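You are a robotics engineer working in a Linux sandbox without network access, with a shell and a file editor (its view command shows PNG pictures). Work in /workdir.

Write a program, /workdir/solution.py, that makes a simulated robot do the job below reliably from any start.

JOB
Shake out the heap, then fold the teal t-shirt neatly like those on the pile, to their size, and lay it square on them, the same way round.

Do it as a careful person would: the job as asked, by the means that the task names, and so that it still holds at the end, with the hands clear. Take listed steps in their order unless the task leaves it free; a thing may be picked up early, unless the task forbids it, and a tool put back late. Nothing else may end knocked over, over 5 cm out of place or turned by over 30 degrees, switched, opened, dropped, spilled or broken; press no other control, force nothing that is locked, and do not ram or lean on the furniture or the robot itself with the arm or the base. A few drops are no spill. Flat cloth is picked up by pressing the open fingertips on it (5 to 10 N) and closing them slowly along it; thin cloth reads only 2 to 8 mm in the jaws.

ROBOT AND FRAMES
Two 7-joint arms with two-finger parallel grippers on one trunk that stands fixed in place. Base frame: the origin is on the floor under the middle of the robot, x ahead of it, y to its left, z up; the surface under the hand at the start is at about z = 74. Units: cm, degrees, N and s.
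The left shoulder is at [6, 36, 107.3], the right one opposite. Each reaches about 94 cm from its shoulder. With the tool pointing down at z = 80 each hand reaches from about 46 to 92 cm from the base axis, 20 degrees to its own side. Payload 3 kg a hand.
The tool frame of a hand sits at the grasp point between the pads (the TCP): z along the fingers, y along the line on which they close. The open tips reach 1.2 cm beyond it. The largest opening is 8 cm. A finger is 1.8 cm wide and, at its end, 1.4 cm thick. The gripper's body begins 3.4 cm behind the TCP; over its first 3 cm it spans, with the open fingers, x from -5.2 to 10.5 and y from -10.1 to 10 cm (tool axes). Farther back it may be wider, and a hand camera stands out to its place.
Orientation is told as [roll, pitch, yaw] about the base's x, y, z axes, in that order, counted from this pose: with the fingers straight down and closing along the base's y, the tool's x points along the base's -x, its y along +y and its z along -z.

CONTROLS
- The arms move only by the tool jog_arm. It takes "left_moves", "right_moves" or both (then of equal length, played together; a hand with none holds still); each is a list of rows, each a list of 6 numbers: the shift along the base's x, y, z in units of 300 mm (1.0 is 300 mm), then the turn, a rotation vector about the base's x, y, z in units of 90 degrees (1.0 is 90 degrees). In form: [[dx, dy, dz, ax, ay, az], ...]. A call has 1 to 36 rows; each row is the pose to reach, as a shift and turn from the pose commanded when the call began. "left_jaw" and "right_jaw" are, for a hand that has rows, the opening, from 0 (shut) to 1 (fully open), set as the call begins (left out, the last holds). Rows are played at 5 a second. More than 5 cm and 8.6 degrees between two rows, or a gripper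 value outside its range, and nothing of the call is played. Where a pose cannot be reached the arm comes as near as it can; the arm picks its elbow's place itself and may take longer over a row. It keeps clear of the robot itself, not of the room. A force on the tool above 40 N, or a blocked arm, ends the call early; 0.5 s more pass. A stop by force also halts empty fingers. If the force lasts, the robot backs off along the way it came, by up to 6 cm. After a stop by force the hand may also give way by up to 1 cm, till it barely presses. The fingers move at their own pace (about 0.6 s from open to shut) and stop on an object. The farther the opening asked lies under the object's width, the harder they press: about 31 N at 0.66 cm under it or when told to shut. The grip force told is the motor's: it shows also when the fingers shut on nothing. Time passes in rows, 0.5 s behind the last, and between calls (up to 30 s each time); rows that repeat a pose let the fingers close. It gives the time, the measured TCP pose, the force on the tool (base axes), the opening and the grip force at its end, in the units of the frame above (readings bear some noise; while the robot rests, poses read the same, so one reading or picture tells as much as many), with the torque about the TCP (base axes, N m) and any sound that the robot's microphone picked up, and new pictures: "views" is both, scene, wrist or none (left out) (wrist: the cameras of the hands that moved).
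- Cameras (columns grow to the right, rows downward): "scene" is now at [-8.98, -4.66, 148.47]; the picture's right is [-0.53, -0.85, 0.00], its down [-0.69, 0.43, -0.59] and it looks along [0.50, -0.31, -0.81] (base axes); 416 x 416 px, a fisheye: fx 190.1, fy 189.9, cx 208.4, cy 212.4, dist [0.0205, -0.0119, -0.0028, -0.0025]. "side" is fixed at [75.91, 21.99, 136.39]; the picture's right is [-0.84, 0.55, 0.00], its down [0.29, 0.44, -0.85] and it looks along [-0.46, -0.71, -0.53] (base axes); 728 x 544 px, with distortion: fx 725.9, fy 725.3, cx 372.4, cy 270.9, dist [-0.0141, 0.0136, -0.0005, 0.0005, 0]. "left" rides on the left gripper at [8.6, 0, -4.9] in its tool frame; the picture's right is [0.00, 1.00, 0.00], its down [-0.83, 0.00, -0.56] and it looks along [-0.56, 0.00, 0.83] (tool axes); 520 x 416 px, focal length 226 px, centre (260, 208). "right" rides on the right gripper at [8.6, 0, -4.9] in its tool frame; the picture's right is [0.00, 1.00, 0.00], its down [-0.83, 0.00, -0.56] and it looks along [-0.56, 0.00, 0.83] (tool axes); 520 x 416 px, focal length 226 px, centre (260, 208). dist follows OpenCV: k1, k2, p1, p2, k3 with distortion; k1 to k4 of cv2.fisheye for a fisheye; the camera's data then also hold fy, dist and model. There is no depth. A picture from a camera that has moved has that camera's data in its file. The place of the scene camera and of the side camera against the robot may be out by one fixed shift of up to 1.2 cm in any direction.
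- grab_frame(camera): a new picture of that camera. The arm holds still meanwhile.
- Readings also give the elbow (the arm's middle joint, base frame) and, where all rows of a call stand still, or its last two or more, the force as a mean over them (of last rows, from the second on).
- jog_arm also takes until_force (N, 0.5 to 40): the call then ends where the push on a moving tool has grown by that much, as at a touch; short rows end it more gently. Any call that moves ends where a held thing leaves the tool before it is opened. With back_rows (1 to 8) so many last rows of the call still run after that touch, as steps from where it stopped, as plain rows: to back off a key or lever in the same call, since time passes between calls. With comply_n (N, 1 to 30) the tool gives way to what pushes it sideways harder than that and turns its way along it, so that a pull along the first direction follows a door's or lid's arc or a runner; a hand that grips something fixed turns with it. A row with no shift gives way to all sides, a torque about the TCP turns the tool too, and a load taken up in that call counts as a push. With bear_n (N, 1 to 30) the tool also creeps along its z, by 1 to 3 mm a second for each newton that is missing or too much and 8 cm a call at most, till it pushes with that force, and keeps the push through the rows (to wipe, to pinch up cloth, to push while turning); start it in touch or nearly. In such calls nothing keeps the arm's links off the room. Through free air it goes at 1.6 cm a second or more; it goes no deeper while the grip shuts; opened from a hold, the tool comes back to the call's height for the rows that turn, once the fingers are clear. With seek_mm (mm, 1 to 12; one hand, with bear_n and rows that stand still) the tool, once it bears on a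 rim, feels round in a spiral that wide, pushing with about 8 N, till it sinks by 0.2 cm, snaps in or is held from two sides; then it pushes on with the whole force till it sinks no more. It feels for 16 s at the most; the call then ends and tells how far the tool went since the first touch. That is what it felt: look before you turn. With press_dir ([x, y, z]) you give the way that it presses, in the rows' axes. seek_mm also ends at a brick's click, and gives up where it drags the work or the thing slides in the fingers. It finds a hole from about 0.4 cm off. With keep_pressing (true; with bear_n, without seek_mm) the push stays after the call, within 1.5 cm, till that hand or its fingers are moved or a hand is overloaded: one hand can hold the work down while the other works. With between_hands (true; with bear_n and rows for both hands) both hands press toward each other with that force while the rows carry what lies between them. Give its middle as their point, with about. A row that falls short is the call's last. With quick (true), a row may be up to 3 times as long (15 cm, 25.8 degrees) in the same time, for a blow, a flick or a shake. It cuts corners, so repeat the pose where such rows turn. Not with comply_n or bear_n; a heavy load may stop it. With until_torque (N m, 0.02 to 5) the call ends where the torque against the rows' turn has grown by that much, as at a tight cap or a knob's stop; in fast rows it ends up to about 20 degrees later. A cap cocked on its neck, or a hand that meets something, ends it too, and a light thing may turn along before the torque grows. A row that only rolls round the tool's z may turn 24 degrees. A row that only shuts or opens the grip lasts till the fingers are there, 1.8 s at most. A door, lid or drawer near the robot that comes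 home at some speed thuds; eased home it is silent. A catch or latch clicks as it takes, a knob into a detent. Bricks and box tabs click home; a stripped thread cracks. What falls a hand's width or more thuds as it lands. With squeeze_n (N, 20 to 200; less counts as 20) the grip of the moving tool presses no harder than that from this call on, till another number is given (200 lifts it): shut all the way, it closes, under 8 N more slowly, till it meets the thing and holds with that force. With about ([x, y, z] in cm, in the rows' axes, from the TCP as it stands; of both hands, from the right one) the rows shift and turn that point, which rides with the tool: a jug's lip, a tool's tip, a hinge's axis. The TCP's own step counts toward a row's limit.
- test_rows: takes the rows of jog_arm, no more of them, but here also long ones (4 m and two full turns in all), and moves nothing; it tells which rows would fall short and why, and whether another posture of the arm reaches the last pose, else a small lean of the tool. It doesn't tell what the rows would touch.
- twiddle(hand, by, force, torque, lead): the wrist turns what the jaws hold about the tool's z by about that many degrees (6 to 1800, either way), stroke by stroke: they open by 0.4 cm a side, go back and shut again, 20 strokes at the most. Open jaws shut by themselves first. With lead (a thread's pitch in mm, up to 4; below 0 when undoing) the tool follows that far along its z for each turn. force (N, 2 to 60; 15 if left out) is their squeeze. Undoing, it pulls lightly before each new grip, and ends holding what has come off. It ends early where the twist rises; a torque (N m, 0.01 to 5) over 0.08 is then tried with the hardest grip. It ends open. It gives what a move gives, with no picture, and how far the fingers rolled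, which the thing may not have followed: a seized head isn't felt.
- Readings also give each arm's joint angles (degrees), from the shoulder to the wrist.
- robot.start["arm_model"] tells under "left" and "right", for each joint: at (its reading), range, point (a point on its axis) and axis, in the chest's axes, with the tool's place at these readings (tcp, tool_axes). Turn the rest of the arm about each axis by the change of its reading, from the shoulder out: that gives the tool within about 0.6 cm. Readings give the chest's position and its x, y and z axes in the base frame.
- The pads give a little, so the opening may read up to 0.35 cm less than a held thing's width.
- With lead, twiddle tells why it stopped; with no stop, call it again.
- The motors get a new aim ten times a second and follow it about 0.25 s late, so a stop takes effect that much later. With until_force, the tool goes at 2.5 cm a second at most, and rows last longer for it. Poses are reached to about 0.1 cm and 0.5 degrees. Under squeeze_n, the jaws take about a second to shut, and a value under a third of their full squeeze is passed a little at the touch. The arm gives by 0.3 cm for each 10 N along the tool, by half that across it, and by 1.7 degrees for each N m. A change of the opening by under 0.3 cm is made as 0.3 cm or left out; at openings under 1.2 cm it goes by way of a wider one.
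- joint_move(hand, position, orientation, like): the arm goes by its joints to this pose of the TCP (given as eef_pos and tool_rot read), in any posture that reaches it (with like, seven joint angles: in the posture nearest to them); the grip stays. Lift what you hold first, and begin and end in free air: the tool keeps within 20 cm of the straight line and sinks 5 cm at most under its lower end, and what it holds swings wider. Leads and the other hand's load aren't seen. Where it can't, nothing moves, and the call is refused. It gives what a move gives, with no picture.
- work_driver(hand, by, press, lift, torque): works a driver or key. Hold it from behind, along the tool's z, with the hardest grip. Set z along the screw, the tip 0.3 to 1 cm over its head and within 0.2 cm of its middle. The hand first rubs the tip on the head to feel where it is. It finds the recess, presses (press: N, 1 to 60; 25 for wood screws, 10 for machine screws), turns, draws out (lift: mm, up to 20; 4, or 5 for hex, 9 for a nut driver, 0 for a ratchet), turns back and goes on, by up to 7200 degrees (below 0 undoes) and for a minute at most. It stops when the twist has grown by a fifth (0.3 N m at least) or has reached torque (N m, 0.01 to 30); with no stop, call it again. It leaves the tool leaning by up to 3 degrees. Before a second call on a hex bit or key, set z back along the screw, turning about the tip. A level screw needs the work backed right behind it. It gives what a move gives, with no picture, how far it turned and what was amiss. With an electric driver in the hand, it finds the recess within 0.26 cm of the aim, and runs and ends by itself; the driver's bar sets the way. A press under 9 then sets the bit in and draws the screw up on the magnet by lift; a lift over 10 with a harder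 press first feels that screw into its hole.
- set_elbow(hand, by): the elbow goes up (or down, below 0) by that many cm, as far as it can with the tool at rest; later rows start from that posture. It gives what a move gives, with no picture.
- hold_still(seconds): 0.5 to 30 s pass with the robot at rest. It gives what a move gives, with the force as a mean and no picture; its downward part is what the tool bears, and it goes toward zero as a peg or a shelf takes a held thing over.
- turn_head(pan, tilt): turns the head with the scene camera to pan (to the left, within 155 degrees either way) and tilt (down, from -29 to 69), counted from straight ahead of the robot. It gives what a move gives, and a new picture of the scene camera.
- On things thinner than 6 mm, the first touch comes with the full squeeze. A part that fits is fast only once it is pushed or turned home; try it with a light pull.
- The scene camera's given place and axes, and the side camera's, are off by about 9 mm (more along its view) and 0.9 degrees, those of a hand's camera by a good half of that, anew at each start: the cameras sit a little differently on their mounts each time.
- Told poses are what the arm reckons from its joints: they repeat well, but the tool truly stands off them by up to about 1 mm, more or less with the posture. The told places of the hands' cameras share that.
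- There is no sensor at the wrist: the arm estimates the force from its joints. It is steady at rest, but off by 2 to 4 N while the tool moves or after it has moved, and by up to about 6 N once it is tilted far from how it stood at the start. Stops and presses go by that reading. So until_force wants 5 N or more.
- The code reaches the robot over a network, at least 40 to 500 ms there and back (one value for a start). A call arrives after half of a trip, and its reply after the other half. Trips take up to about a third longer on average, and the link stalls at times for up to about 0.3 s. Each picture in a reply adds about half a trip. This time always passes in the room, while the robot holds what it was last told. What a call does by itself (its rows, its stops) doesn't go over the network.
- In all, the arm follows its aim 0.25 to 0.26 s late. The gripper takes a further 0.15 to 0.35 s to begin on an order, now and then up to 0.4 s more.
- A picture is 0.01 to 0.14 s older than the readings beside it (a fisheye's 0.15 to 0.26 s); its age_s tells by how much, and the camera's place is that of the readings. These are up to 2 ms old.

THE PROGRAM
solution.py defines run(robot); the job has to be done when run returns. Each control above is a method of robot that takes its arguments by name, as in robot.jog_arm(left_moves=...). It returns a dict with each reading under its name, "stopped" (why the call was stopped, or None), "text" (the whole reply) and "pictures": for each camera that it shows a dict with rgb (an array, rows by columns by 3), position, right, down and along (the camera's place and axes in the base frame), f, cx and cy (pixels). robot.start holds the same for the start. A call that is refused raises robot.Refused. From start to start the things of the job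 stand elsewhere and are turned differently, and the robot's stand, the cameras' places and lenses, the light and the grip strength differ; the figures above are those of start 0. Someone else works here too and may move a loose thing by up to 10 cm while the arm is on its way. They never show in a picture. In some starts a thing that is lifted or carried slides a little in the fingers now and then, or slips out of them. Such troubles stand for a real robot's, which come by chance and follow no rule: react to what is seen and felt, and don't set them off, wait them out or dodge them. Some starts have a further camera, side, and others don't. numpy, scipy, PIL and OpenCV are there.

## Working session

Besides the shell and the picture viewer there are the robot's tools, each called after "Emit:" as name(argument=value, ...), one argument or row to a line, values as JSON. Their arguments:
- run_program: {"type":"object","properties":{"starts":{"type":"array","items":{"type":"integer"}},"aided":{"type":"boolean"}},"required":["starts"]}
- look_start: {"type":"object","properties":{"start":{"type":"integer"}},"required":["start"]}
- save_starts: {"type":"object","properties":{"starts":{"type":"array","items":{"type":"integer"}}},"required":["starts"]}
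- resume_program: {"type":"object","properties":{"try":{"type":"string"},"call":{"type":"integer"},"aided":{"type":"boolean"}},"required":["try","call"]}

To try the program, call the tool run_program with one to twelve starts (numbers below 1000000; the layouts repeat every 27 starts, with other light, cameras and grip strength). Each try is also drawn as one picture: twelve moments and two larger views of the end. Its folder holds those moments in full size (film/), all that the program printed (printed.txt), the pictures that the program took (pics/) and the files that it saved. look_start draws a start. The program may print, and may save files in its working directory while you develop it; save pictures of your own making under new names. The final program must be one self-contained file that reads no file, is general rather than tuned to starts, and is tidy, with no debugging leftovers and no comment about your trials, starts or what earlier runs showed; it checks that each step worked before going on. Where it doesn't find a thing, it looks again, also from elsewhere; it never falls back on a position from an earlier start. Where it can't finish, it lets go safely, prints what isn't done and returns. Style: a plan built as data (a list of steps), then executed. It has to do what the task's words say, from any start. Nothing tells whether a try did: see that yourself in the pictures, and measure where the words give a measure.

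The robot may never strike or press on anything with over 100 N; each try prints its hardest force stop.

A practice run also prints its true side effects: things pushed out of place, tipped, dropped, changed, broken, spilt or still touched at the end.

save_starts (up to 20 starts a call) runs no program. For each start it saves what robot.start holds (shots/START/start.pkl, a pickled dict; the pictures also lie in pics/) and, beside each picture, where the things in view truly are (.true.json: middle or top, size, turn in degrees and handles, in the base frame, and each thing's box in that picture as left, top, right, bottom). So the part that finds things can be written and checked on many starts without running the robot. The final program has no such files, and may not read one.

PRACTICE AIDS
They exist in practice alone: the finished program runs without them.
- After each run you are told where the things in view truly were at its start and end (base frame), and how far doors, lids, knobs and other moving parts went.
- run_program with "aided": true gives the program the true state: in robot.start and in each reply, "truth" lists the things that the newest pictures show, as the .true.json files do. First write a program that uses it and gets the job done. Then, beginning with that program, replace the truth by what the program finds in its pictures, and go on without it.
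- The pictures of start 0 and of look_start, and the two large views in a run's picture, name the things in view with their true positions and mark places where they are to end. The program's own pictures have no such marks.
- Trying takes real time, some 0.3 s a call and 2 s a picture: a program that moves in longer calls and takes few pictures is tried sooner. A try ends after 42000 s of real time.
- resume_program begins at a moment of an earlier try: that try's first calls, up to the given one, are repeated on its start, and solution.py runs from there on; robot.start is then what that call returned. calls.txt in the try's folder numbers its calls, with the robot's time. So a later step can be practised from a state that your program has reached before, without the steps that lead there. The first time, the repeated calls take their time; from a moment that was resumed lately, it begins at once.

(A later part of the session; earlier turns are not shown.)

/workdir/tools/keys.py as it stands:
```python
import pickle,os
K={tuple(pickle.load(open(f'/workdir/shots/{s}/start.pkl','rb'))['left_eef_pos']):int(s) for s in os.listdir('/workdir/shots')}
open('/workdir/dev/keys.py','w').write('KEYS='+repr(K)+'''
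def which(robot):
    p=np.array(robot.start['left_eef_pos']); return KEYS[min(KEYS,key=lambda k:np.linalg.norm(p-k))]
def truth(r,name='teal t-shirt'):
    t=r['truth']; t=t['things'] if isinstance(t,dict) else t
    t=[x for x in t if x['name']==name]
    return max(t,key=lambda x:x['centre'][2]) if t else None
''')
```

```bash
cd /workdir && cat dev/main.py
```

```text
"""Shakes out a heaped t-shirt, folds it like those on the pile and lays it on them.

The right hand lifts the shirt by a tip and the left hand catches its lowest corner. Held so,
it is shaken and laid down, which bares a shoulder. Held by that shoulder and the hem, it is
spread face up. Pinched along one fold line and laid down in a U, it has both sides folded
under. Pinched across its middle, it hangs doubled and is laid on the pile, collar first.

Units are cm, degrees and N, in the robot's base frame. "Near" and "far" are seen from the robot.
"""
import math
import time
from collections import namedtuple

import cv2
import numpy as np
from scipy import ndimage
from scipy.optimize import minimize
from scipy.signal import find_peaks
from scipy.spatial.transform import Rotation, Slerp

# The robot.
HANDS = ("left", "right")
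SIDE = {"left": 1, "right": -1}
SHOULDER = {"left": np.array([6, 36, 107.3]), "right": np.array([6, -36, 107.3])}
FINGERTIP = 1.2                 # how far the tips reach beyond the TCP
CLOTH_IN_JAWS = (0.07, 2.0)     # openings that mean a hold on cloth
TUCK = 2.4                      # cloth that a pinch gathers on either side of its ridge
CALM = 5.5                      # rows of one swing of the hanging shirt

# The workplace.
TABLE = 74.05
TABLE_NEAR_EDGE = 20
PILE_TOP = TABLE + 3.75
HANG_AXIS = np.array([42.0, -28.0])     # both hands reach this vertical, one high and one low
CATCH_HEIGHT = 91

# The shirt's pattern. Its top edge is given as distances from the middle and drops below the
# collar's two points.
TOP_EDGE = np.array([[0, 3, 5, 7.2, 9, 12, 14, 17, 21, 24, 28, 32, 35.6],
                     [1.75, 1.45, 0.85, 0.2, 1.6, 2.9, 3.8, 5.15, 6.9, 8.5, 11, 13.3, 15.9]])
CUFF_END = (-23.0, 31.8)
HALF_BODY = 23.7
BODY_LENGTH = 65.0
COLLAR_TO_CORNER = (62, 72)

# The handling.
SHOULDER_HOLD = (-8.0, 18.0)    # where the shirt is held for spreading, in the collar's frame
SPREAD_HEADING = -78
STRIP_HEADING = -68
FOLD_ALLOWANCE = 0.1            # cloth that goes into the bend of a side fold
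HEM_TAPER = 2.0                 # the hem is folded narrower, to stay hidden below
CROSS_HOLD = 8.0                # half the distance of the pinches of the cross fold
CROSS_LEAN = 15                 # the hands lean apart, to come so close
MAX_RESTARTS = 7
MAX_SECONDS = 24000


class Setback(Exception):
    """A step did not work out."""


# ---------------------------------------------------------------- geometry

TOOL_DOWN = np.diag([-1.0, 1.0, -1.0])


def unit(vector):
    return np.asarray(vector, float) / np.linalg.norm(vector)


def at(place, height):
    return np.array([place[0], place[1], height], float)


def along(degrees):
    return np.array([math.cos(math.radians(degrees)), math.sin(math.radians(degrees))])


def heading_of(vector):
    return math.degrees(math.atan2(vector[1], vector[0]))


def distance(a, b):
    return float(np.linalg.norm(np.subtract(a, b)))


def aim(azimuth, tilt, spin=0):
    """Fingers down, then tilted towards an azimuth and spun about their own axis."""
    return Rotation.from_euler("ZYZ", [azimuth, -tilt, spin], degrees=True).as_matrix() @ TOOL_DOWN


def grip(yaw, azimuth=0, tilt=0):
    """Fingers down and closing across the yaw, then tilted towards an azimuth."""
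    return aim(azimuth, tilt, yaw - azimuth)


def tilted(rotation, azimuth, tilt):
    return Rotation.from_rotvec(at(along(azimuth - 90), 0) * math.radians(tilt)).as_matrix() @ rotation


def turn_between(start, end):
    return Rotation.from_matrix(end @ start.T).as_rotvec(degrees=True)


class Frame:
    """A place and a heading on the table; its coordinates count ahead and to the left."""

    def __init__(self, origin, heading):
        self.origin, self.heading = np.array(origin, float), heading
        self.axes = np.array([along(heading), along(heading + 90)])
        self.ahead, self.left = self.axes

    def point(self, ahead, left):
        return self.origin + ahead * self.ahead + left * self.left

    def local(self, points):
        return (np.asarray(points) - self.origin) @ self.axes.T


class Pile(Frame):
    """The folded shirts: their middle, the heading of their collars and their size."""

    def __init__(self, origin, heading, width, length):
        super().__init__(origin, heading)
        self.width, self.length = width, length

    def hides(self, points):
        """Which points of a top view from the right may show the pile."""
        ahead, left = np.moveaxis(self.local(points), -1, 0)
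        return (abs(ahead) < self.length / 2 + 6) & (left > -self.width / 2 - 2)


# ---------------------------------------------------------------- seeing

class Camera:
    """A picture of a hand's camera, whose told place is off by `error` along its own axes."""

    def __init__(self, picture, error=(0, 0, 0)):
        self.rgb = picture["rgb"]
        self.axes = np.array([picture["right"], picture["down"], picture["along"]], float)
        self.position = np.array(picture["position"], float) - error @ self.axes
        self.focal, self.centre = picture["f"], np.array([picture["cx"], picture["cy"]])

    def sample(self, image, points):
        """The image's values where it shows a grid of points."""
        local = (points - self.position) @ self.axes.T
        pixels = local[..., :2] / np.maximum(local[..., 2:], 1e-3) * self.focal + self.centre
        return cv2.remap(image, pixels.astype(np.float32), None, cv2.INTER_LINEAR)


def is_teal(rgb, most_red):
    red, green, blue = np.moveaxis(cv2.GaussianBlur(rgb.astype(np.float32), (0, 0), 1.0), -1, 0)
    return (red + 2 < most_red * (green + 2)) & (blue < 2.1 * green) & (blue > 0.72 * green)


def largest_part(mask, weight=1):
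    labels, count = ndimage.label(mask)
    if count == 0:
        return mask
    return labels == 1 + np.argmax(ndimage.sum(mask * weight, labels, range(1, count + 1)))


class TopView:
    """The teal cloth on the table, as a map at a given height."""

    CORNER, SIZE, PER_CM = np.array([10, -125]), (92, 158), 4

    def __init__(self, camera, height, beside=None):
        cells = np.indices([n * self.PER_CM for n in self.SIZE]).transpose(1, 2, 0)
        self.grid = self.CORNER + cells / self.PER_CM
        rgb = camera.sample(camera.rgb, np.dstack([self.grid, np.full(cells.shape[:2], height)]))
        teal = is_teal(rgb, 0.68) & (rgb[..., 1] > 22) & (self.grid[..., 0] > TABLE_NEAR_EDGE)
        self.teal = ndimage.binary_opening(teal)
        self.mask = ndimage.binary_fill_holes(self.teal)
        if beside is not None:
            self.mask = largest_part(self.mask & ~beside.hides(self.grid))
        self.area = self.mask.sum() / self.PER_CM ** 2
        self.field = (ndimage.distance_transform_edt(~self.mask)
                      - ndimage.distance_transform_edt(self.mask)) / self.PER_CM
        self.outline = self.grid[self.mask & ~ndimage.binary_erosion(self.mask)]

    def read(self, layer, points):
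        cells = np.moveaxis((np.asarray(points) - self.CORNER) * self.PER_CM, -1, 0)
        return ndimage.map_coordinates(layer, cells, order=1, mode="nearest")

    def outside(self, points):
        """How far points lie outside the cloth; below zero on it."""
        return self.read(self.field, points)

    def edge(self, start, direction):
        """How far the cloth goes on from a point of it, or None."""
        steps = np.arange(0, 30, 0.1)
        off = self.outside(start + steps[:, None] * direction) > 0
        return steps[off.argmax()] if off.any() and not off[0] else None

    def shows_print(self, collar):
        chest = np.mgrid[-28:-12:0.5, -9:9:0.5].reshape(2, -1).T @ collar.axes + collar.origin
        return self.read((self.mask & ~self.teal).astype(float), chest).mean() > 0.08


class Shape:
    """A stretch of outline, with the cloth to its left, that can be fitted to a top view."""

    def __init__(self, corners, spacing=0.7):
        corners = np.array(corners, float)
        run = np.r_[0, np.cumsum(np.linalg.norm(np.diff(corners, axis=0), axis=1))]
        marks = np.arange(0, run[-1], spacing)
        self.points = np.stack([np.interp(marks, run, column) for column in corners.T], -1)
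        tangent = np.gradient(ndimage.uniform_filter1d(self.points, 5, axis=0, mode="nearest"), axis=0)
        self.outward = tangent[:, ::-1] * [1, -1] / np.linalg.norm(tangent, axis=1)[:, None]

    def keep(self, chosen):
        self.points, self.outward = self.points[chosen], self.outward[chosen]

    def misfit(self, view, poses):
        """From 0 for a perfect match to above 1, for poses given as x, y and heading."""
        poses = np.asarray(poses, float)
        cos, sin = np.cos(np.radians(poses[..., 2])), np.sin(np.radians(poses[..., 2]))
        axes = np.stack([np.stack([cos, sin], -1), np.stack([-sin, cos], -1)], -2)
        points, outward = self.points @ axes + poses[..., None, :2], self.outward @ axes
        return (np.minimum(abs(view.outside(points)), 1)
                + 0.3 * (view.outside(points - 2 * outward) > 0)
                + 0.3 * (view.outside(points + 2 * outward) < 0)).mean(-1)

    def fit(self, view, places, headings, worst):
        """The best frame near any of the places and headings, or None if it fits too badly."""
        if len(places) == 0:
            return None
        poses = np.array([(*place, heading) for place in places for heading in headings])
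        misfits = np.concatenate([self.misfit(view, poses[i:i + 2000]) for i in range(0, len(poses), 2000)])
        simplex = np.vstack([np.zeros(3), np.diag([0.6, 0.6, 3])])
        best = min((minimize(lambda pose: self.misfit(view, pose), poses[i], method="Nelder-Mead",
                             options=dict(initial_simplex=poses[i] + simplex, xatol=0.03, fatol=0.002))
                    for i in np.argsort(misfits)[:5]), key=lambda result: result.fun)
        return Frame(best.x[:2], (best.x[2] + 180) % 360 - 180) if best.fun < worst else None


def top_edge(right, left):
    """The shirt's top edge between two distances to the left of the collar's middle."""
    marks = np.r_[-TOP_EDGE[0][:0:-1], TOP_EDGE[0]]
    marks = np.r_[right, marks[(marks > right) & (marks < left)], left]
    return np.stack([-np.interp(abs(marks), *TOP_EDGE), marks], -1)


def folded_shape(width, length):
    collar = top_edge(-width / 2, width / 2) + [length / 2, 0]
    return Shape([*collar, (-length / 2, width / 2), (-length / 2, -width / 2), collar[0]], 1.0)


def locate_collar(view, corners, near, radius, heading, worst):
    """The collar's frame: between its two points, heading away from the hem."""
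    places = view.outline[::3] + TOP_EDGE[1][0] * along(heading)
    places = places[np.linalg.norm(places - near, axis=1) < radius]
    return Shape(corners).fit(view, places, heading + np.arange(-28, 29, 4), worst)


def locate_pile(camera):
    """Fits a folded shirt to the picture, then measures it from edge to edge."""
    view = TopView(camera, PILE_TOP - 0.5)
    deep = view.grid[::4, ::4][view.field[::4, ::4] < -11.5]
    frame = folded_shape(28, 35.5).fit(view, deep[::1 + len(deep) // 150], np.arange(-180, 180, 6), 0.6)
    if frame is None:
        return None

    def reach(direction, starts):
        found = [view.edge(frame.point(*start), direction) for start in starts]
        found = [value for value in found if value is not None]
        return np.median(found) if found else np.nan

    sides = [(ahead, 0) for ahead in range(-14, 13, 2)]
    left, right = reach(frame.left, sides), reach(-frame.left, sides)
    fold = reach(-frame.ahead, [(0, left) for left in range(-10, 11, 2)])
    neck = reach(frame.ahead, [(0, left) for left in (-1, 0, 1)]) + TOP_EDGE[1][0]
    if np.isnan(left + right + fold + neck):
        return None
    return Pile(frame.point((neck - fold) / 2, (left - right) / 2), frame.heading, left + right, neck + fold)


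def relocate_pile(camera, pile, strip=None):
    """The pile where it lies now, in case it was moved. A strip of cloth may lie across it."""
    view, shape = TopView(camera, PILE_TOP - 0.7), folded_shape(pile.width, pile.length)
    if strip:
        shape.keep(abs(strip.local(shape.points @ pile.axes + pile.origin)[:, 1]) > pile.width / 2 + 2.5)
    places = pile.origin + np.mgrid[-11:12, -11:12].reshape(2, -1).T
    frame = shape.fit(view, places, pile.heading + np.arange(-12, 13, 4), 0.5)
    if frame is None or (distance(frame.origin, pile.origin) < 2 and abs(frame.heading - pile.heading) < 6):
        return pile
    return Pile(frame.origin, frame.heading, pile.width, pile.length)


def locate_tips(view, pile):
    """Where the cloth sticks out, farthest first, as frames on it that head outwards."""
    if view.area < 100:
        return []
    middle = view.grid[view.mask].mean(0)
    outline = view.outline[pile.local(view.outline)[:, 1] < -pile.width / 2 - 5]
    outline = outline[(np.linalg.norm(outline - SHOULDER["right"][:2], axis=1) < 78) & (outline[:, 0] > 25)]
    tips = []
    while len(outline) and len(tips) < 3:
        tip = outline[np.linalg.norm(outline - middle, axis=1).argmax()]
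        root = view.grid[view.mask & (np.linalg.norm(view.grid - tip, axis=-1) < 5)].mean(0)
        tips.append(Frame(root, heading_of(tip - root)))
        outline = outline[np.linalg.norm(outline - tip, axis=1) > 12]
    return tips


def locate_hem_corner(view):
    """The near corner of the spread shirt's hem, heading along the body; None if it isn't square."""
    if view.area < 1200:
        return None
    body = Frame((0, 0), SPREAD_HEADING)
    corner = view.outline[np.argmax(view.outline @ (-body.ahead - body.left))]
    spokes = view.outline - corner

    def spoke(length, direction):
        ring = spokes[abs(np.linalg.norm(spokes, axis=1) - length) < 0.3]
        return heading_of(ring[np.argmax(ring @ direction)]) if len(ring) else np.nan

    hem, seam = spoke(10, body.left - body.ahead), spoke(12, body.ahead - body.left)
    return Frame(corner, hem - 90) if 72 < hem - seam < 112 and abs(seam - SPREAD_HEADING) < 35 else None


def locate_strip(camera, planned, pile):
    """The strip's middle line, from between the collar's points; None if it is amiss."""
    view = TopView(camera, TABLE + 0.8)
    collar = locate_collar(view, top_edge(-11, 11), planned.point(35, 0), 10, planned.heading, 0.55)
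    if collar is None or not view.shows_print(collar):
        return None
    end, middle = planned.local(collar.origin)
    edges = [[view.edge(planned.point(end - down, middle), side * planned.left) for down in (7, 9, 11, 13)]
             for side in (1, -1)]
    if None in edges[0] + edges[1]:
        return None
    far, near = np.median(edges, axis=1)
    if abs(far + near - pile.width) > 4 or abs(far - near) > 6:
        return None
    return Frame(planned.point(end, 0.6 * (middle + (far - near) / 2)), planned.heading)


def hanging_tips(camera):
    """Rays to the downward tips of the cloth that hangs about the hang axis."""
< truncated lines 343-665 >
...2, 23, 14, 6, 30)).shake(9).through(station(0, -16, 19, 1), ramp=CALM).play()
    arms.clear_elbow()
    span = tauten(arms, 5, 5) - 0.3
    Motion(arms).through(station(-3, -3), station(26, 26, lean=25), station(28, 32, lean=28), speed=4, ramp=3).play()
    cameras = look_down(arms, let_go(arms, back=7), left=at(pile.origin + [-4, 4], 117), right=[52, -62, 130])
    job.pile = relocate_pile(cameras["left"], pile)
    arms.clear_elbow()
    return cameras["right"]


def leaning_for_reach(place, yaw):
    """The left hand's pose on the table, leaning outwards where the arm is nearly stretched."""
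    lean = np.interp(distance(place, SHOULDER["left"][:2]), [77, 85], [0, 20])
    return at(place, TABLE + 0.9 * math.sin(math.radians(lean))), grip(yaw, SPREAD_HEADING, lean)


# ---------------------------------------------------------------- the steps

class Job:
    """What is known so far."""

    def __init__(self, robot):
        self.arms = Arms(robot)
        self.pile = self.collar = self.corner = self.strip = None
        self.missed_tips = 0
        self.near_pile = False


def find_pile(job):
    arms = job.arms
    cameras = look_down(arms, Motion(arms).rise(4), left=[46, -3, 120], right=[52, -52, 124])
    job.pile = search(arms, "left", [[44, 8, 130], [54, -12, 124]], locate_pile, cameras["left"])
    job.pile = job.pile or locate_pile(cameras["right"])
    if job.pile is None:
        raise Setback("the pile is nowhere to be seen")


def measure_pile(job):
    """Views the pile with the right hand turned two ways, which also shows its camera's error."""
    arms, rough = job.arms, job.pile
    Motion(arms, "left").to(left=LEFT_PARKED).play(jaw=1)
    cameras, yaw = [], 170
    for turn in (0, yaw):
        pose = at(rough.origin + 3 * along(turn), 120), aim(turn, -LOOK_TILT)
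        Motion(arms, "right").to(right=pose).wait(1).play(jaw=1, views="wrist")
        cameras.append(arms.cameras["right"])
    Motion(arms, "right").to(right=([54, -40, 122], aim(yaw / 2, -LOOK_TILT))).play()
    piles = [locate_pile(camera) for camera in cameras]
    if None in piles or distance(piles[0].origin, piles[1].origin) > 4.5:
        job.pile = piles[1] or piles[0] or rough
        return
    error = np.linalg.solve(np.eye(2) - Frame((0, 0), yaw).axes.T, piles[0].origin - piles[1].origin)
    arms.camera_errors["right"] = cameras[0].axes @ at(error, 0)
    means = [np.mean([getattr(pile, name) for pile in piles + [rough]]) for name in ("heading", "width", "length")]
    job.pile = Pile(piles[0].origin - error, *means)


def hang_up(job):
    """Gets the shirt hanging from the right hand alone, whichever hand holds it now."""
    arms = job.arms
    if arms.holds("right"):
        let_go(arms, "left", back=8).to(left=LEFT_PARKED).play(jaw=1)
    elif arms.holds("left"):
        hand_over(job)
    else:
        pick_up(job)
    start = arms.position("right")
    way = [(start + [0, 0, 12], None)] if start[2] < 100 else []
    way += [hang_pose(height) for height in (112, 145) if height > start[2]] + [hang_pose(166)]
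    Motion(arms).to(right=way, left=[LEFT_PARKED] * (len(way) - 1) + [([54, 4, 110], grip(-60))]).play()


def catch_corner(job):
    """The left hand takes the lowest tip, which is a corner of the shirt."""
    arms, misses = job.arms, 0
    for _ in range(7):
        cameras = []
        for azimuth in (-138, -110):
            Motion(arms, "left").to(left=watch_pose(azimuth)).wait(1).play(jaw=1, views="wrist")
            cameras.append(arms.cameras["left"])
        if not arms.holds("right"):
            raise Setback("the shirt slipped out of the fingers")
        tip, height = locate_lowest_tip(*cameras), arms.position("right")[2]
        excess = 18 if tip is None else tip[2] - CATCH_HEIGHT
        if excess > 7 and height > 128:
            Motion(arms, "right").to(ramp=CALM, right=hang_pose(max(height - excess, 126))).play()
        elif tip is not None:
            azimuth = np.clip(heading_of(tip - cameras[1].position), -130, -105)
            goal, forward = tip + [0, 0, 3.8 + 0.5 * misses], at(along(azimuth), 0)
            reach = Motion(arms, "left").to(ramp=2, left=(goal - 12 * forward, aim(azimuth, 85)))
            reach.to(speed=4.5, ramp=2, left=(goal + (1.5, 0, 3)[misses % 3] * forward, None)).play()
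            Motion(arms, "left").wait(1).play(jaw=0)
            if arms.holds("left"):
                return
            misses += 1
            let_go(arms, "left", back=13).play(jaw=1)
    raise Setback("the left hand did not catch the lowest corner")


def shake_out(job):
    """Stretches the shirt between the hands, shakes it and lays it down towards the robot."""
    arms = job.arms
    span = arms.span() - 0.5
    start = (arms.position("left") + arms.position("right")) / 2
    middle = -18 - span / 2
    azimuth = heading_of(arms.pose("left")[1][:, 2])

    def swung(share):
        centre = start + (np.array([50, middle + 4, 130]) - start) * share
        half = (span / 2 - math.sin(math.pi * share)) * np.r_[0, -along(90 - 90 * share)[0], along(90 - 90 * share)[1]]
        return {"left": (centre - half, aim(azimuth + (-80 - azimuth) * share ** 2, 85 - 40 * share)),
                "right": (centre + half, aim(80 - 80 * share, 80 - 35 * share))}

    def level(x, height):
        return {"left": ([x, middle + span / 2, height], aim(-65, 40)),
                "right": ([x, middle - span / 2, height], aim(-20, 40))}

    Motion(arms).through(*map(swung, np.linspace(0.2, 1, 5))).shake(10).through(level(66, 126), ramp=CALM).play()
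    Motion(arms).through(level(36, 92), speed=4.7, ramp=4).play()
    camera = look_down(arms, let_go(arms, "right", back=8), right=[48, -66, 122])["right"]
    if span < 62:
        raise Setback("the shirt was not held by two opposite corners")
    shoulder = [*top_edge(0, TOP_EDGE[0][-1]), CUFF_END]
    job.collar = search(arms, "right", [[54, -58, 126]], camera=camera, locate=lambda picture: locate_collar(
        TopView(picture, TABLE + 0.4, job.pile), shoulder, [50, -74], 22, -46, 0.55))
    if job.collar is None:
        raise Setback("no shoulder lies flat")


def spread(job):
    """Lays the shirt out, and turns it over till it lies face up with its near side flat."""
    arms = job.arms

    def locate_spread(camera):
        view = TopView(camera, TABLE + 0.4, job.pile)
        corner = locate_hem_corner(view)
        collar = corner and locate_collar(view, top_edge(-17, 9), corner.point(BODY_LENGTH, HALF_BODY), 22,
                                          corner.heading + 4, 0.5)
        fits = collar and COLLAR_TO_CORNER[0] < distance(collar.origin, corner.origin) < COLLAR_TO_CORNER[1]
        return (collar, corner, view.shows_print(collar)) if fits else None

    pinch(arms, {"right": (at(job.collar.point(*SHOULDER_HOLD), TABLE), grip(job.collar.heading + 12))})
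    span = BODY_LENGTH + SHOULDER_HOLD[0] - 4.6
    for _ in range(3):
        found = search(arms, "right", [[58, -68, 134]], locate_spread, lay_sideways(job, span))
        if not found:
            raise Setback("the shirt does not lie flat")
        job.collar, job.corner, face_up = found
        if face_up:
            return
        pinch(arms, {"left": leaning_for_reach(job.corner.point(4.5, 4), job.corner.heading + 90),
                     "right": (at(job.collar.point(SHOULDER_HOLD[0], -SHOULDER_HOLD[1]), TABLE),
                               grip(job.collar.heading - 12))}, inward=2)
    raise Setback("the shirt does not come to lie face up")


def fold_sides(job):
    """Folds both sides under, into a strip as wide as the pile that lies across it.

    Pinched along the near fold line, the shirt hangs with that side doubled back. The far side
    is laid down first, moving outwards, and the chest is then brought back over it.
    """
    arms, pile, collar, corner = job.arms, job.pile, job.collar, job.corner
    half = {"right": pile.width / 2 + FOLD_ALLOWANCE}
    half["left"] = half["right"] - HEM_TAPER / 2
    below_collar = np.interp(half["right"], *TOP_EDGE) + 2.7
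    pinch(arms, {"left": leaning_for_reach(corner.point(2.3, HALF_BODY - half["left"]), corner.heading),
                 "right": (at(collar.point(-below_collar, -half["right"]), TABLE), grip(collar.heading))}, inward=2)

    strip = Frame(np.minimum(pile.origin + [2.7, 0], [55.5, np.inf]) + 3 * along(STRIP_HEADING), STRIP_HEADING)
    chest = {hand: 2 * half[hand] - TUCK for hand in HANDS}
    ground = (TABLE + PILE_TOP) / 2 - 0.1
    span = arms.span()

    def station(back, up, out=0.0, above=ground, lean=0, slack=0.0):
        """The hands, `back` and `up` from the far fold line, in widths of the chest."""
        ahead = {"left": 30.8 + slack / 2 - span, "right": 30.8 - slack / 2}
        return {hand: (at(strip.point(ahead[hand], half[hand] - back * chest[hand] + out), above + up * chest[hand]),
                       tilted(grip(strip.heading), strip.heading + 90, lean)) for hand in HANDS}

    hanging = station(0, 1, out=-24, above=ground + 29)
    lifted = {hand: (at(arms.position(hand) + [6, 8, 0], 104), grip(collar.heading)) for hand in HANDS}
    halfway = {hand: (at((arms.position(hand) + hanging[hand][0]) / 2, 126), grip(strip.heading)) for hand in HANDS}
    job.near_pile = True
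    Motion(arms).through(lifted, halfway, speed=9).shake(8).through(hanging, speed=8, ramp=CALM).play()
    span = tauten(arms, 1.115 * (BODY_LENGTH - below_collar - 2.3) - span, 7)
    Motion(arms).through(station(0, 1, out=5, lean=25), speed=3.5, ramp=CALM).play()
    Motion(arms).through(station(0.5, 0.72, lean=25), station(1, 0, out=0.8, above=PILE_TOP + 3.5, lean=30),
                         station(1, 0, above=PILE_TOP - 0.2, lean=30, slack=1), speed=3.5, ramp=3).wait(1).play()
    camera = look_down(arms, let_go(arms, back=5).rise(10), left=[30, 30, 115],
                       right=at(strip.origin + [-3, -14], 126))["right"]
    arms.clear_elbow()
    job.pile = relocate_pile(camera, pile, strip)
    job.strip = search(arms, "right", [at(strip.origin + [4, -24], 122)],
                       lambda picture: locate_strip(picture, strip, pile), camera)
    if job.strip is None:
        raise Setback("the sides are not folded evenly")


def fold_across(job):
    """Pinches the strip across, so that it hangs doubled, and lays it on the pile, collar first.

    The pinches lie above the weight of the side flaps, which would else swing out and widen it.
    """
    arms, pile, strip = job.arms, job.pile, job.strip
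    length = pile.length - 0.8
    half = CROSS_HOLD

    def station(middle, height, heading, lean=0, apart=0):
        return {hand: (at(middle + SIDE[hand] * (half + apart) * along(heading + 90), height),
                       tilted(aim(heading - SIDE[hand] * 90, CROSS_LEAN), heading, lean)) for hand in HANDS}

    line = strip.point(-length, 0)
    pinch(arms, station(line, PILE_TOP + 0.5, strip.heading), via=station(line, 104, strip.heading, apart=6), inward=0.4)
    half = arms.span() / 2 + 0.3
    drop, end = length - 1.9, 2.75 - pile.length / 2
    start = end + drop - 0.2
    turning = [station(pile.point((start + 2) * share, 0), PILE_TOP + (drop + 4) * (0.7 + 0.3 * share),
                       strip.heading + (pile.heading - strip.heading) * share, 25 * share)
               for share in np.linspace(0, 1, 4)]
    Motion(arms).through(*turning, speed=7, ramp=5).wait(2).play()
    lean = np.interp(pile.origin[0], [43.3, 53.3], [-5, 25])
    Motion(arms).through(station(pile.point(start, 0), PILE_TOP + drop - 1, pile.heading, 25),
                         station(pile.point(end, 0), PILE_TOP + 3.5, pile.heading, lean), speed=3, ramp=5).wait(1).play()
    clear = station(pile.point(end + 5, 0), PILE_TOP + 21, pile.heading, apart=5)
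    look_down(arms, let_go(arms, back=3).through(clear), left=[36, 30, 115], right=at(pile.origin + [0, -2], 118))


def inspect(job):
    """Checks that the shirt lies face up on the pile and matches its outline."""
    pile = job.pile
    view = TopView(job.arms.cameras["right"], PILE_TOP + 1.8)
    collar = locate_collar(view, top_edge(-10, 10), pile.point(pile.length / 2, 0), 6, pile.heading, 0.7)
    if collar is None or not view.shows_print(collar):
        raise Setback("the collar and the print do not show on top")
    outline = pile.local(view.outline)
    beyond = (abs(outline) - [pile.length / 2, pile.width / 2]).max(1)
    overhang = beyond[beyond < 12].max()
    if overhang > 3.2:
        raise Setback(f"the shirt overhangs the pile by {overhang:.1f} cm")


# ---------------------------------------------------------------- the plan

Step = namedtuple("Step", "words action")

PLAN = [
    Step("find the pile", find_pile),
    Step("measure the pile", measure_pile),
    Step("hang the shirt from the right hand", hang_up),
    Step("catch its lowest corner", catch_corner),
    Step("shake it out", shake_out),
    Step("spread it face up", spread),
    Step("fold its sides under", fold_sides),
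    Step("fold it across and lay it on the pile", fold_across),
    Step("check that it lies neatly", inspect),
]
FRESH_START = [step.action for step in PLAN].index(hang_up)


def regroup(job):
    """Lifts the empty hands clear and straightens their arms, for a fresh start."""
    arms = job.arms
    for hand, place in (("left", LEFT_PARKED[0]), ("right", [48, -68, 122])):
        if not arms.holds(hand) and distance(arms.position(hand), place) > 5:
            if arms.position(hand)[2] < 100:
                Motion(arms, hand).wait(2).rise(14).play(jaw=1)
            arms.unwind(hand, place, LOOK_TILT)


def give_up(job):
    """Lowers whatever is held onto the table, lets go and lifts the hands clear."""
    arms = job.arms
    holding = [hand for hand in HANDS if arms.holds(hand)]
    low = {"left": ([44, -22, 88], aim(-70, 40)), "right": ([50, -62, 88], grip(0))}
    motions = [lambda: Motion(arms, *holding).through(low, speed=6).play()] if holding else []
    motions.append(lambda: let_go(arms, back=6).rise(12).play(jaw=1))
    for motion in motions:
        try:
            motion()
        except (Setback, arms.robot.Refused) as trouble:
            print(f"While letting go: {trouble}")


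def run(robot):
    job, began = Job(robot), time.time()
    index = restarts = 0
    troubled = False
    while index < len(PLAN):
        step = PLAN[index]
        try:
            if troubled:
                troubled = False
                regroup(job)
            step.action(job)
            index += 1
        except (Setback, robot.Refused) as trouble:
            print(f"Trying to {step.words}: {trouble}.")
            restarts += 1
            if restarts > MAX_RESTARTS or time.time() - began > MAX_SECONDS:
                give_up(job)
                print("Not done: " + "; ".join(left.words for left in PLAN[index:]) + ".")
                return
            index, troubled = min(index, FRESH_START), True
    print("The shirt lies folded on the pile.")
```

```bash
cd /workdir && cat dev/wrap.py; echo ------; cat dev/ghost2.py; echo ------; cat dev/keys.py | cut -c1-300; echo -----; cat mk.sh; echo ----; cat tools/m.py; echo ---; cat tools/fake2.py
```

```text
# ======================= development wrapper
import sys,json,traceback
LOG=open('log.txt','w'); EXTRA=True; SAVE=True
def log(*a): print(*a,file=LOG,flush=True)
def _who():
    f=sys._getframe(2); names=[]
    while f:
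        n=f.f_code.co_name
        if n not in('call','jog','follow','play','_call','_run','run','<module>','<lambda>','search','wrapped','gjog'): names.append(n)
        if n=='run': break
        f=f.f_back
    return '<'.join(names[:2])
_call0=Arms.call
def _call(s,control,**k):
    tag=_who()+(':'+control if control!='jog_arm' else ':shut' if 0 in(k.get('left_jaw'),k.get('right_jaw')) else ':press' if 'bear_n' in k else '')
    if EXTRA and control=='jog_arm': k['views']='both' if k.get('views') or tag.split('<')[0] in('catch_corner','shake_out','lay_sideways','fold_sides','fold_across','hand_over','hang_up') else 'wrist' if ':shut' in tag else None
    if k.get('views',1) is None: del k['views']
    t=time.time(); s.n=getattr(s,'n',0)+1
    try: _call0(s,control,**k)
    except Exception as x: log(f'#{s.n} {tag} REFUSED',x); raise
    r=s.readings
    log(f"#{s.n} {tag} t={r['t']} w={time.time()-t:.0f} {(r.get('stopped') or '')[:70]}",*(f"| {h[0]} {r[h+'_eef_pos']} F{r[h+'_wrist_force']} o{r[h+'_opening']}" for h in HANDS))
    log('      J',*(f"{r[h+'_joint angles']} e{np.round(r[h+'_elbow'])}" for h in HANDS))
    if 'short' in r['text']: log('   SHORT',[l for l in r['text'].split('\n') if 'short' in l])
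    for c,p in (r.get('pictures') or {}).items() if SAVE else []:
        cv2.imwrite(f'p{s.n:03d}_{c}.png',p['rgb'][...,::-1]); json.dump({a:(np.asarray(v).tolist()) for a,v in p.items() if a!='rgb'},open(f'p{s.n:03d}_{c}.json','w'))
    if r.get('truth') and r.get('pictures'):
        t=truth(r)
        if t: log('    T',t['own_corners'],'neck',t['neck'],'open',t['lies_open'],'top',t['top_z'],'corners',t['corners'])
        t=truth(r,'folded teal t-shirt')
        if t: log('    P',t['centre'],t['yaw'])
Arms.call=_call
def _show(v):
    if isinstance(v,Pile): return f'Pile({v.origin.round(2)},{v.heading:.1f},{v.width:.2f},{v.length:.2f})'
    if isinstance(v,Frame): return f'({v.origin.round(1)},{v.heading:.1f})'
    if isinstance(v,list): return [_show(x) for x in v]
    return np.round(v,1) if v is not None else None
def _wrap(n):
    f=globals()[n]
    def wrapped(*a,**k):
        v=f(*a,**k); log('  >',n,_show(v)); return v
    globals()[n]=wrapped
_print=print
def print(*a,**k):
    if 'file' not in k: log('PRINT',*a)
    _print(*a,**k)
_run=run; VARS={}; HOOK=None
def run(robot):
    try:
        k=globals()['START']=which(robot); V=VARS.get(k,{}); globals().update(V); log('start',k,V)
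        for n in 'locate_pile relocate_pile locate_tips locate_collar locate_hem_corner locate_strip locate_lowest_tip tauten'.split(): _wrap(n)
        for i,st in enumerate(PLAN):
            def wrapped(job,f=st.action):
                log('STEP',f.__name__); f(job)
                if f.__name__=='measure_pile': log('  > pile',_show(job.pile),job.arms.camera_errors['right'].round(2))
                if HOOK: HOOK(job,f.__name__)
            PLAN[i]=st._replace(action=wrapped)
        if EXTRA: robot.turn_head(pan=-30,tilt=40)
        _run(robot)
    except Exception: log(traceback.format_exc()); print('EXC')
------
# contact-free rehearsal: perception and holds are faked, paths stay above the cloth
EXTRA=False
_jog=Arms.jog; _pose=Arms.position
def _floor(p): return float(np.interp(distance(p[:2],[58,-41]),[24,30],[93,82]))
def gjog(s,rows,jaw,options):
    s.held=getattr(s,'held',{h:False for h in HANDS}); s.dz=getattr(s,'dz',{h:0 for h in HANDS})
    o={k:v for k,v in options.items() if k not in('bear_n',)}; R={}
    for h,v in rows.items(): R[h]=[(at(p,max(p[2],_floor(p))),r) for p,r in v]; s.dz[h]=0
    _jog(s,R,None,o)
    for h,v in rows.items():
        s.dz[h]=R[h][-1][0][2]-v[-1][0][2]
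        if jaw is not None: s.held[h]=jaw==0
Arms.jog=gjog
Arms.position=lambda s,h:_pose(s,h)-[0,0,getattr(s,'dz',{}).get(h,0)]
Arms.holds=lambda s,h:getattr(s,'held',{}).get(h,False)
_unwind=Arms.unwind
def _unw(s,h,*a): _unwind(s,h,*a); s.dz[h]=0
Arms.unwind=_unw
SEEN={}
def once(n): SEEN[n]=SEEN.get(n,0)+1; return SEEN[n]
MODE=''
def locate_lowest_tip(a,b): return np.array([39,-24,118. if 'high' in MODE and once('tip')==1 else 90.])
def locate_collar(view,corners,near,radius,heading,worst):
    if radius==22 and heading==-46: return None if 'over' in MODE and once('d')<=2 else Frame([48,-75],-49)
    return Frame([66,-92],-74) if radius==22 else Frame(near,heading)
def locate_hem_corner(view): return Frame([31,-33],-77)
def locate_strip(camera,planned,pile): return None if 'strip' in MODE and once('s')<=2 else Frame(planned.point(34.6,0.3),planned.heading)
TopView.shows_print=lambda s,c:not('flip' in MODE and once('f')==1)
_tips=locate_tips
def locate_tips(view,pile): return [] if 'again' in MODE and SEEN.get('insp') else _tips(view,pile)
def HOOK(job,name):
    if name=='inspect' and 'again' in MODE and once('insp')==1: raise Setback('ghost')
_tauten=tauten
def tauten(arms,most,force):
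    v=_tauten(arms,most,force); n=once('t')
    for h in HANDS:
        for i in(1,2):
            if f'slip{h[0]}{i}' in MODE and n==i: arms.held[h]=False; raise Setback('ghost slip')
    return v
VARS={0:dict(MODE=''),2:dict(MODE='high over'),17:dict(MODE='flip'),9:dict(MODE='strip flip'),1:dict(MODE='again'),4:dict(MODE='slipl1'),7:dict(MODE='slipr1'),
      10:dict(MODE='slipl2'),13:dict(MODE='slipr2'),14:dict(MODE='again',MAX_RESTARTS=0),18:dict(MODE='slipr2',MAX_RESTARTS=0),21:dict(MODE='over flip')}
------
KEYS={(40.92, -4.19, 110.45): 3, (48.46, -2.4, 104.35): 54, (47.85, -8.25, 101.65): 23, (48.37, -3.55, 106.83): 8, (52.51, -0.1, 103.72): 5, (58.78, -0.42, 109.02): 17, (40.66, -5.63, 106.88): 26, (61.84, -2.24, 101.99): 27, (56.76, -9.65, 110.73): 21, (54.06, -10.0, 111.6): 9, (33.39, -3.25, 111.51
def which(robot):
    p=np.array(robot.start['left_eef_pos']); return KEYS[min(KEYS,key=lambda k:np.linalg.norm(p-k))]
def truth(r,name='teal t-shirt'):
    t=r['truth']; t=t['things'] if isinstance(t,dict) else t
    t=[x for x in t if x['name']==name]
    return max(t,key=lambda x:x['centre'][2]) if t else None
-----
#!/bin/bash
cd /workdir; cat "$@" > solution.py
----
import re,json,sys,glob
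from PIL import Image
exec(open('/workdir/dev/main.py').read())
def cam(f):
    p=json.load(open(f+'.json')); p['rgb']=np.array(Image.open(f+'.png').convert('RGB')); return Camera(p)
def logof(run,k): return open(f'/workdir/runs/{run}_start{k}/log.txt').read()
def calls(run,k,tag): return [int(m.group(1)) for m in re.finditer(r'^#(\d+) '+re.escape(tag),logof(run,k),re.M)]
def pic(run,k,n,c='right'): return cam(f'/workdir/runs/{run}_start{k}/p{n:03d}_{c}')
def ptruth(run,k,i=0):
    m=re.findall(r'P \[([-\d.]+), ([-\d.]+), [\d.]+\] ([-\d.]+)',logof(run,k))[i]; return Frame(np.array(m[:2],float),float(m[2])+90)
def vis(t): return Pile(t.point(-.75,.25),t.heading,27.5,35.2)
def truth_after(run,k,n):
    L=logof(run,k); m=re.search(r'T (\[\[.*?\]\]) neck (\[.*?\])',L[L.index(f'#{n} '):]); return np.array(eval(m[1])),np.array(eval(m[2]))
def r1(*a): return [np.round(x,1).tolist() for x in a]
---
import sys,os,pickle; os.makedirs('/tmp/dry',exist_ok=True); os.chdir('/tmp/dry')
k=int(sys.argv[1]); exec(open('/workdir/solution.py').read()); SAVE=False
class Fake:
    class Refused(Exception): pass
    def __init__(s,k): s.start=pickle.load(open(f'/workdir/shots/{k}/start.pkl','rb')); s.st=dict(s.start); s.st['text']=''; s.st['stopped']=None
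    def pic(s,n,c):
        from PIL import Image
        f=f'/workdir/runs/023_start{k}/p{n:03d}_{c}'; p=json.load(open(f+'.json')); p['rgb']=np.array(Image.open(f+'.png')); return p
    def rep(s,views=None):
        r=dict(s.st); r['pictures']={'left':s.pic(1,'left'),'right':s.pic(3 if r['right_eef_pos'][1]>-30 else 1,'right')} if views else {}; return r
    def turn_head(s,**k): return s.rep()
    def joint_move(s,hand,position,orientation,like): s.st[hand+'_eef_pos']=position; s.st[hand+'_tool_rot']=orientation; return s.rep()
    def set_elbow(s,**k): s.st['right_elbow']=[6,-36,140]; return s.rep()
    def jog_arm(s,views=None,quick=False,**k):
        ns={len(k[h+'_moves']) for h in HANDS if h+'_moves' in k}; assert len(ns)==1 and 1<=min(ns)<=36,ns
        for h in HANDS:
            if h+'_moves' in k:
                p0=np.array(s.st[h+'_eef_pos']); Rs=Rotation.from_euler('xyz',s.st[h+'_tool_rot'],degrees=True).as_matrix()@TOOL_DOWN; pp,RR=p0,Rs
                for m in k[h+'_moves']:
                    p=p0+30*np.array(m[:3]); R=Rotation.from_rotvec(np.array(m[3:])*np.pi/2).as_matrix()@Rs
                    assert distance(p,pp)<=(15 if quick else 5) and np.linalg.norm(turn_between(RR,R))<(25.8 if quick else 8.6),(h,p,pp,turn_between(RR,R)); pp,RR=p,R
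                s.st[h+'_eef_pos']=p.round(2).tolist(); s.st[h+'_tool_rot']=Rotation.from_matrix(R@TOOL_DOWN).as_euler('xyz',degrees=True).tolist()
        s.st['t']=round(s.st['t']+.2*min(ns)+.8,1); return s.rep(views)
run(Fake(k))
```

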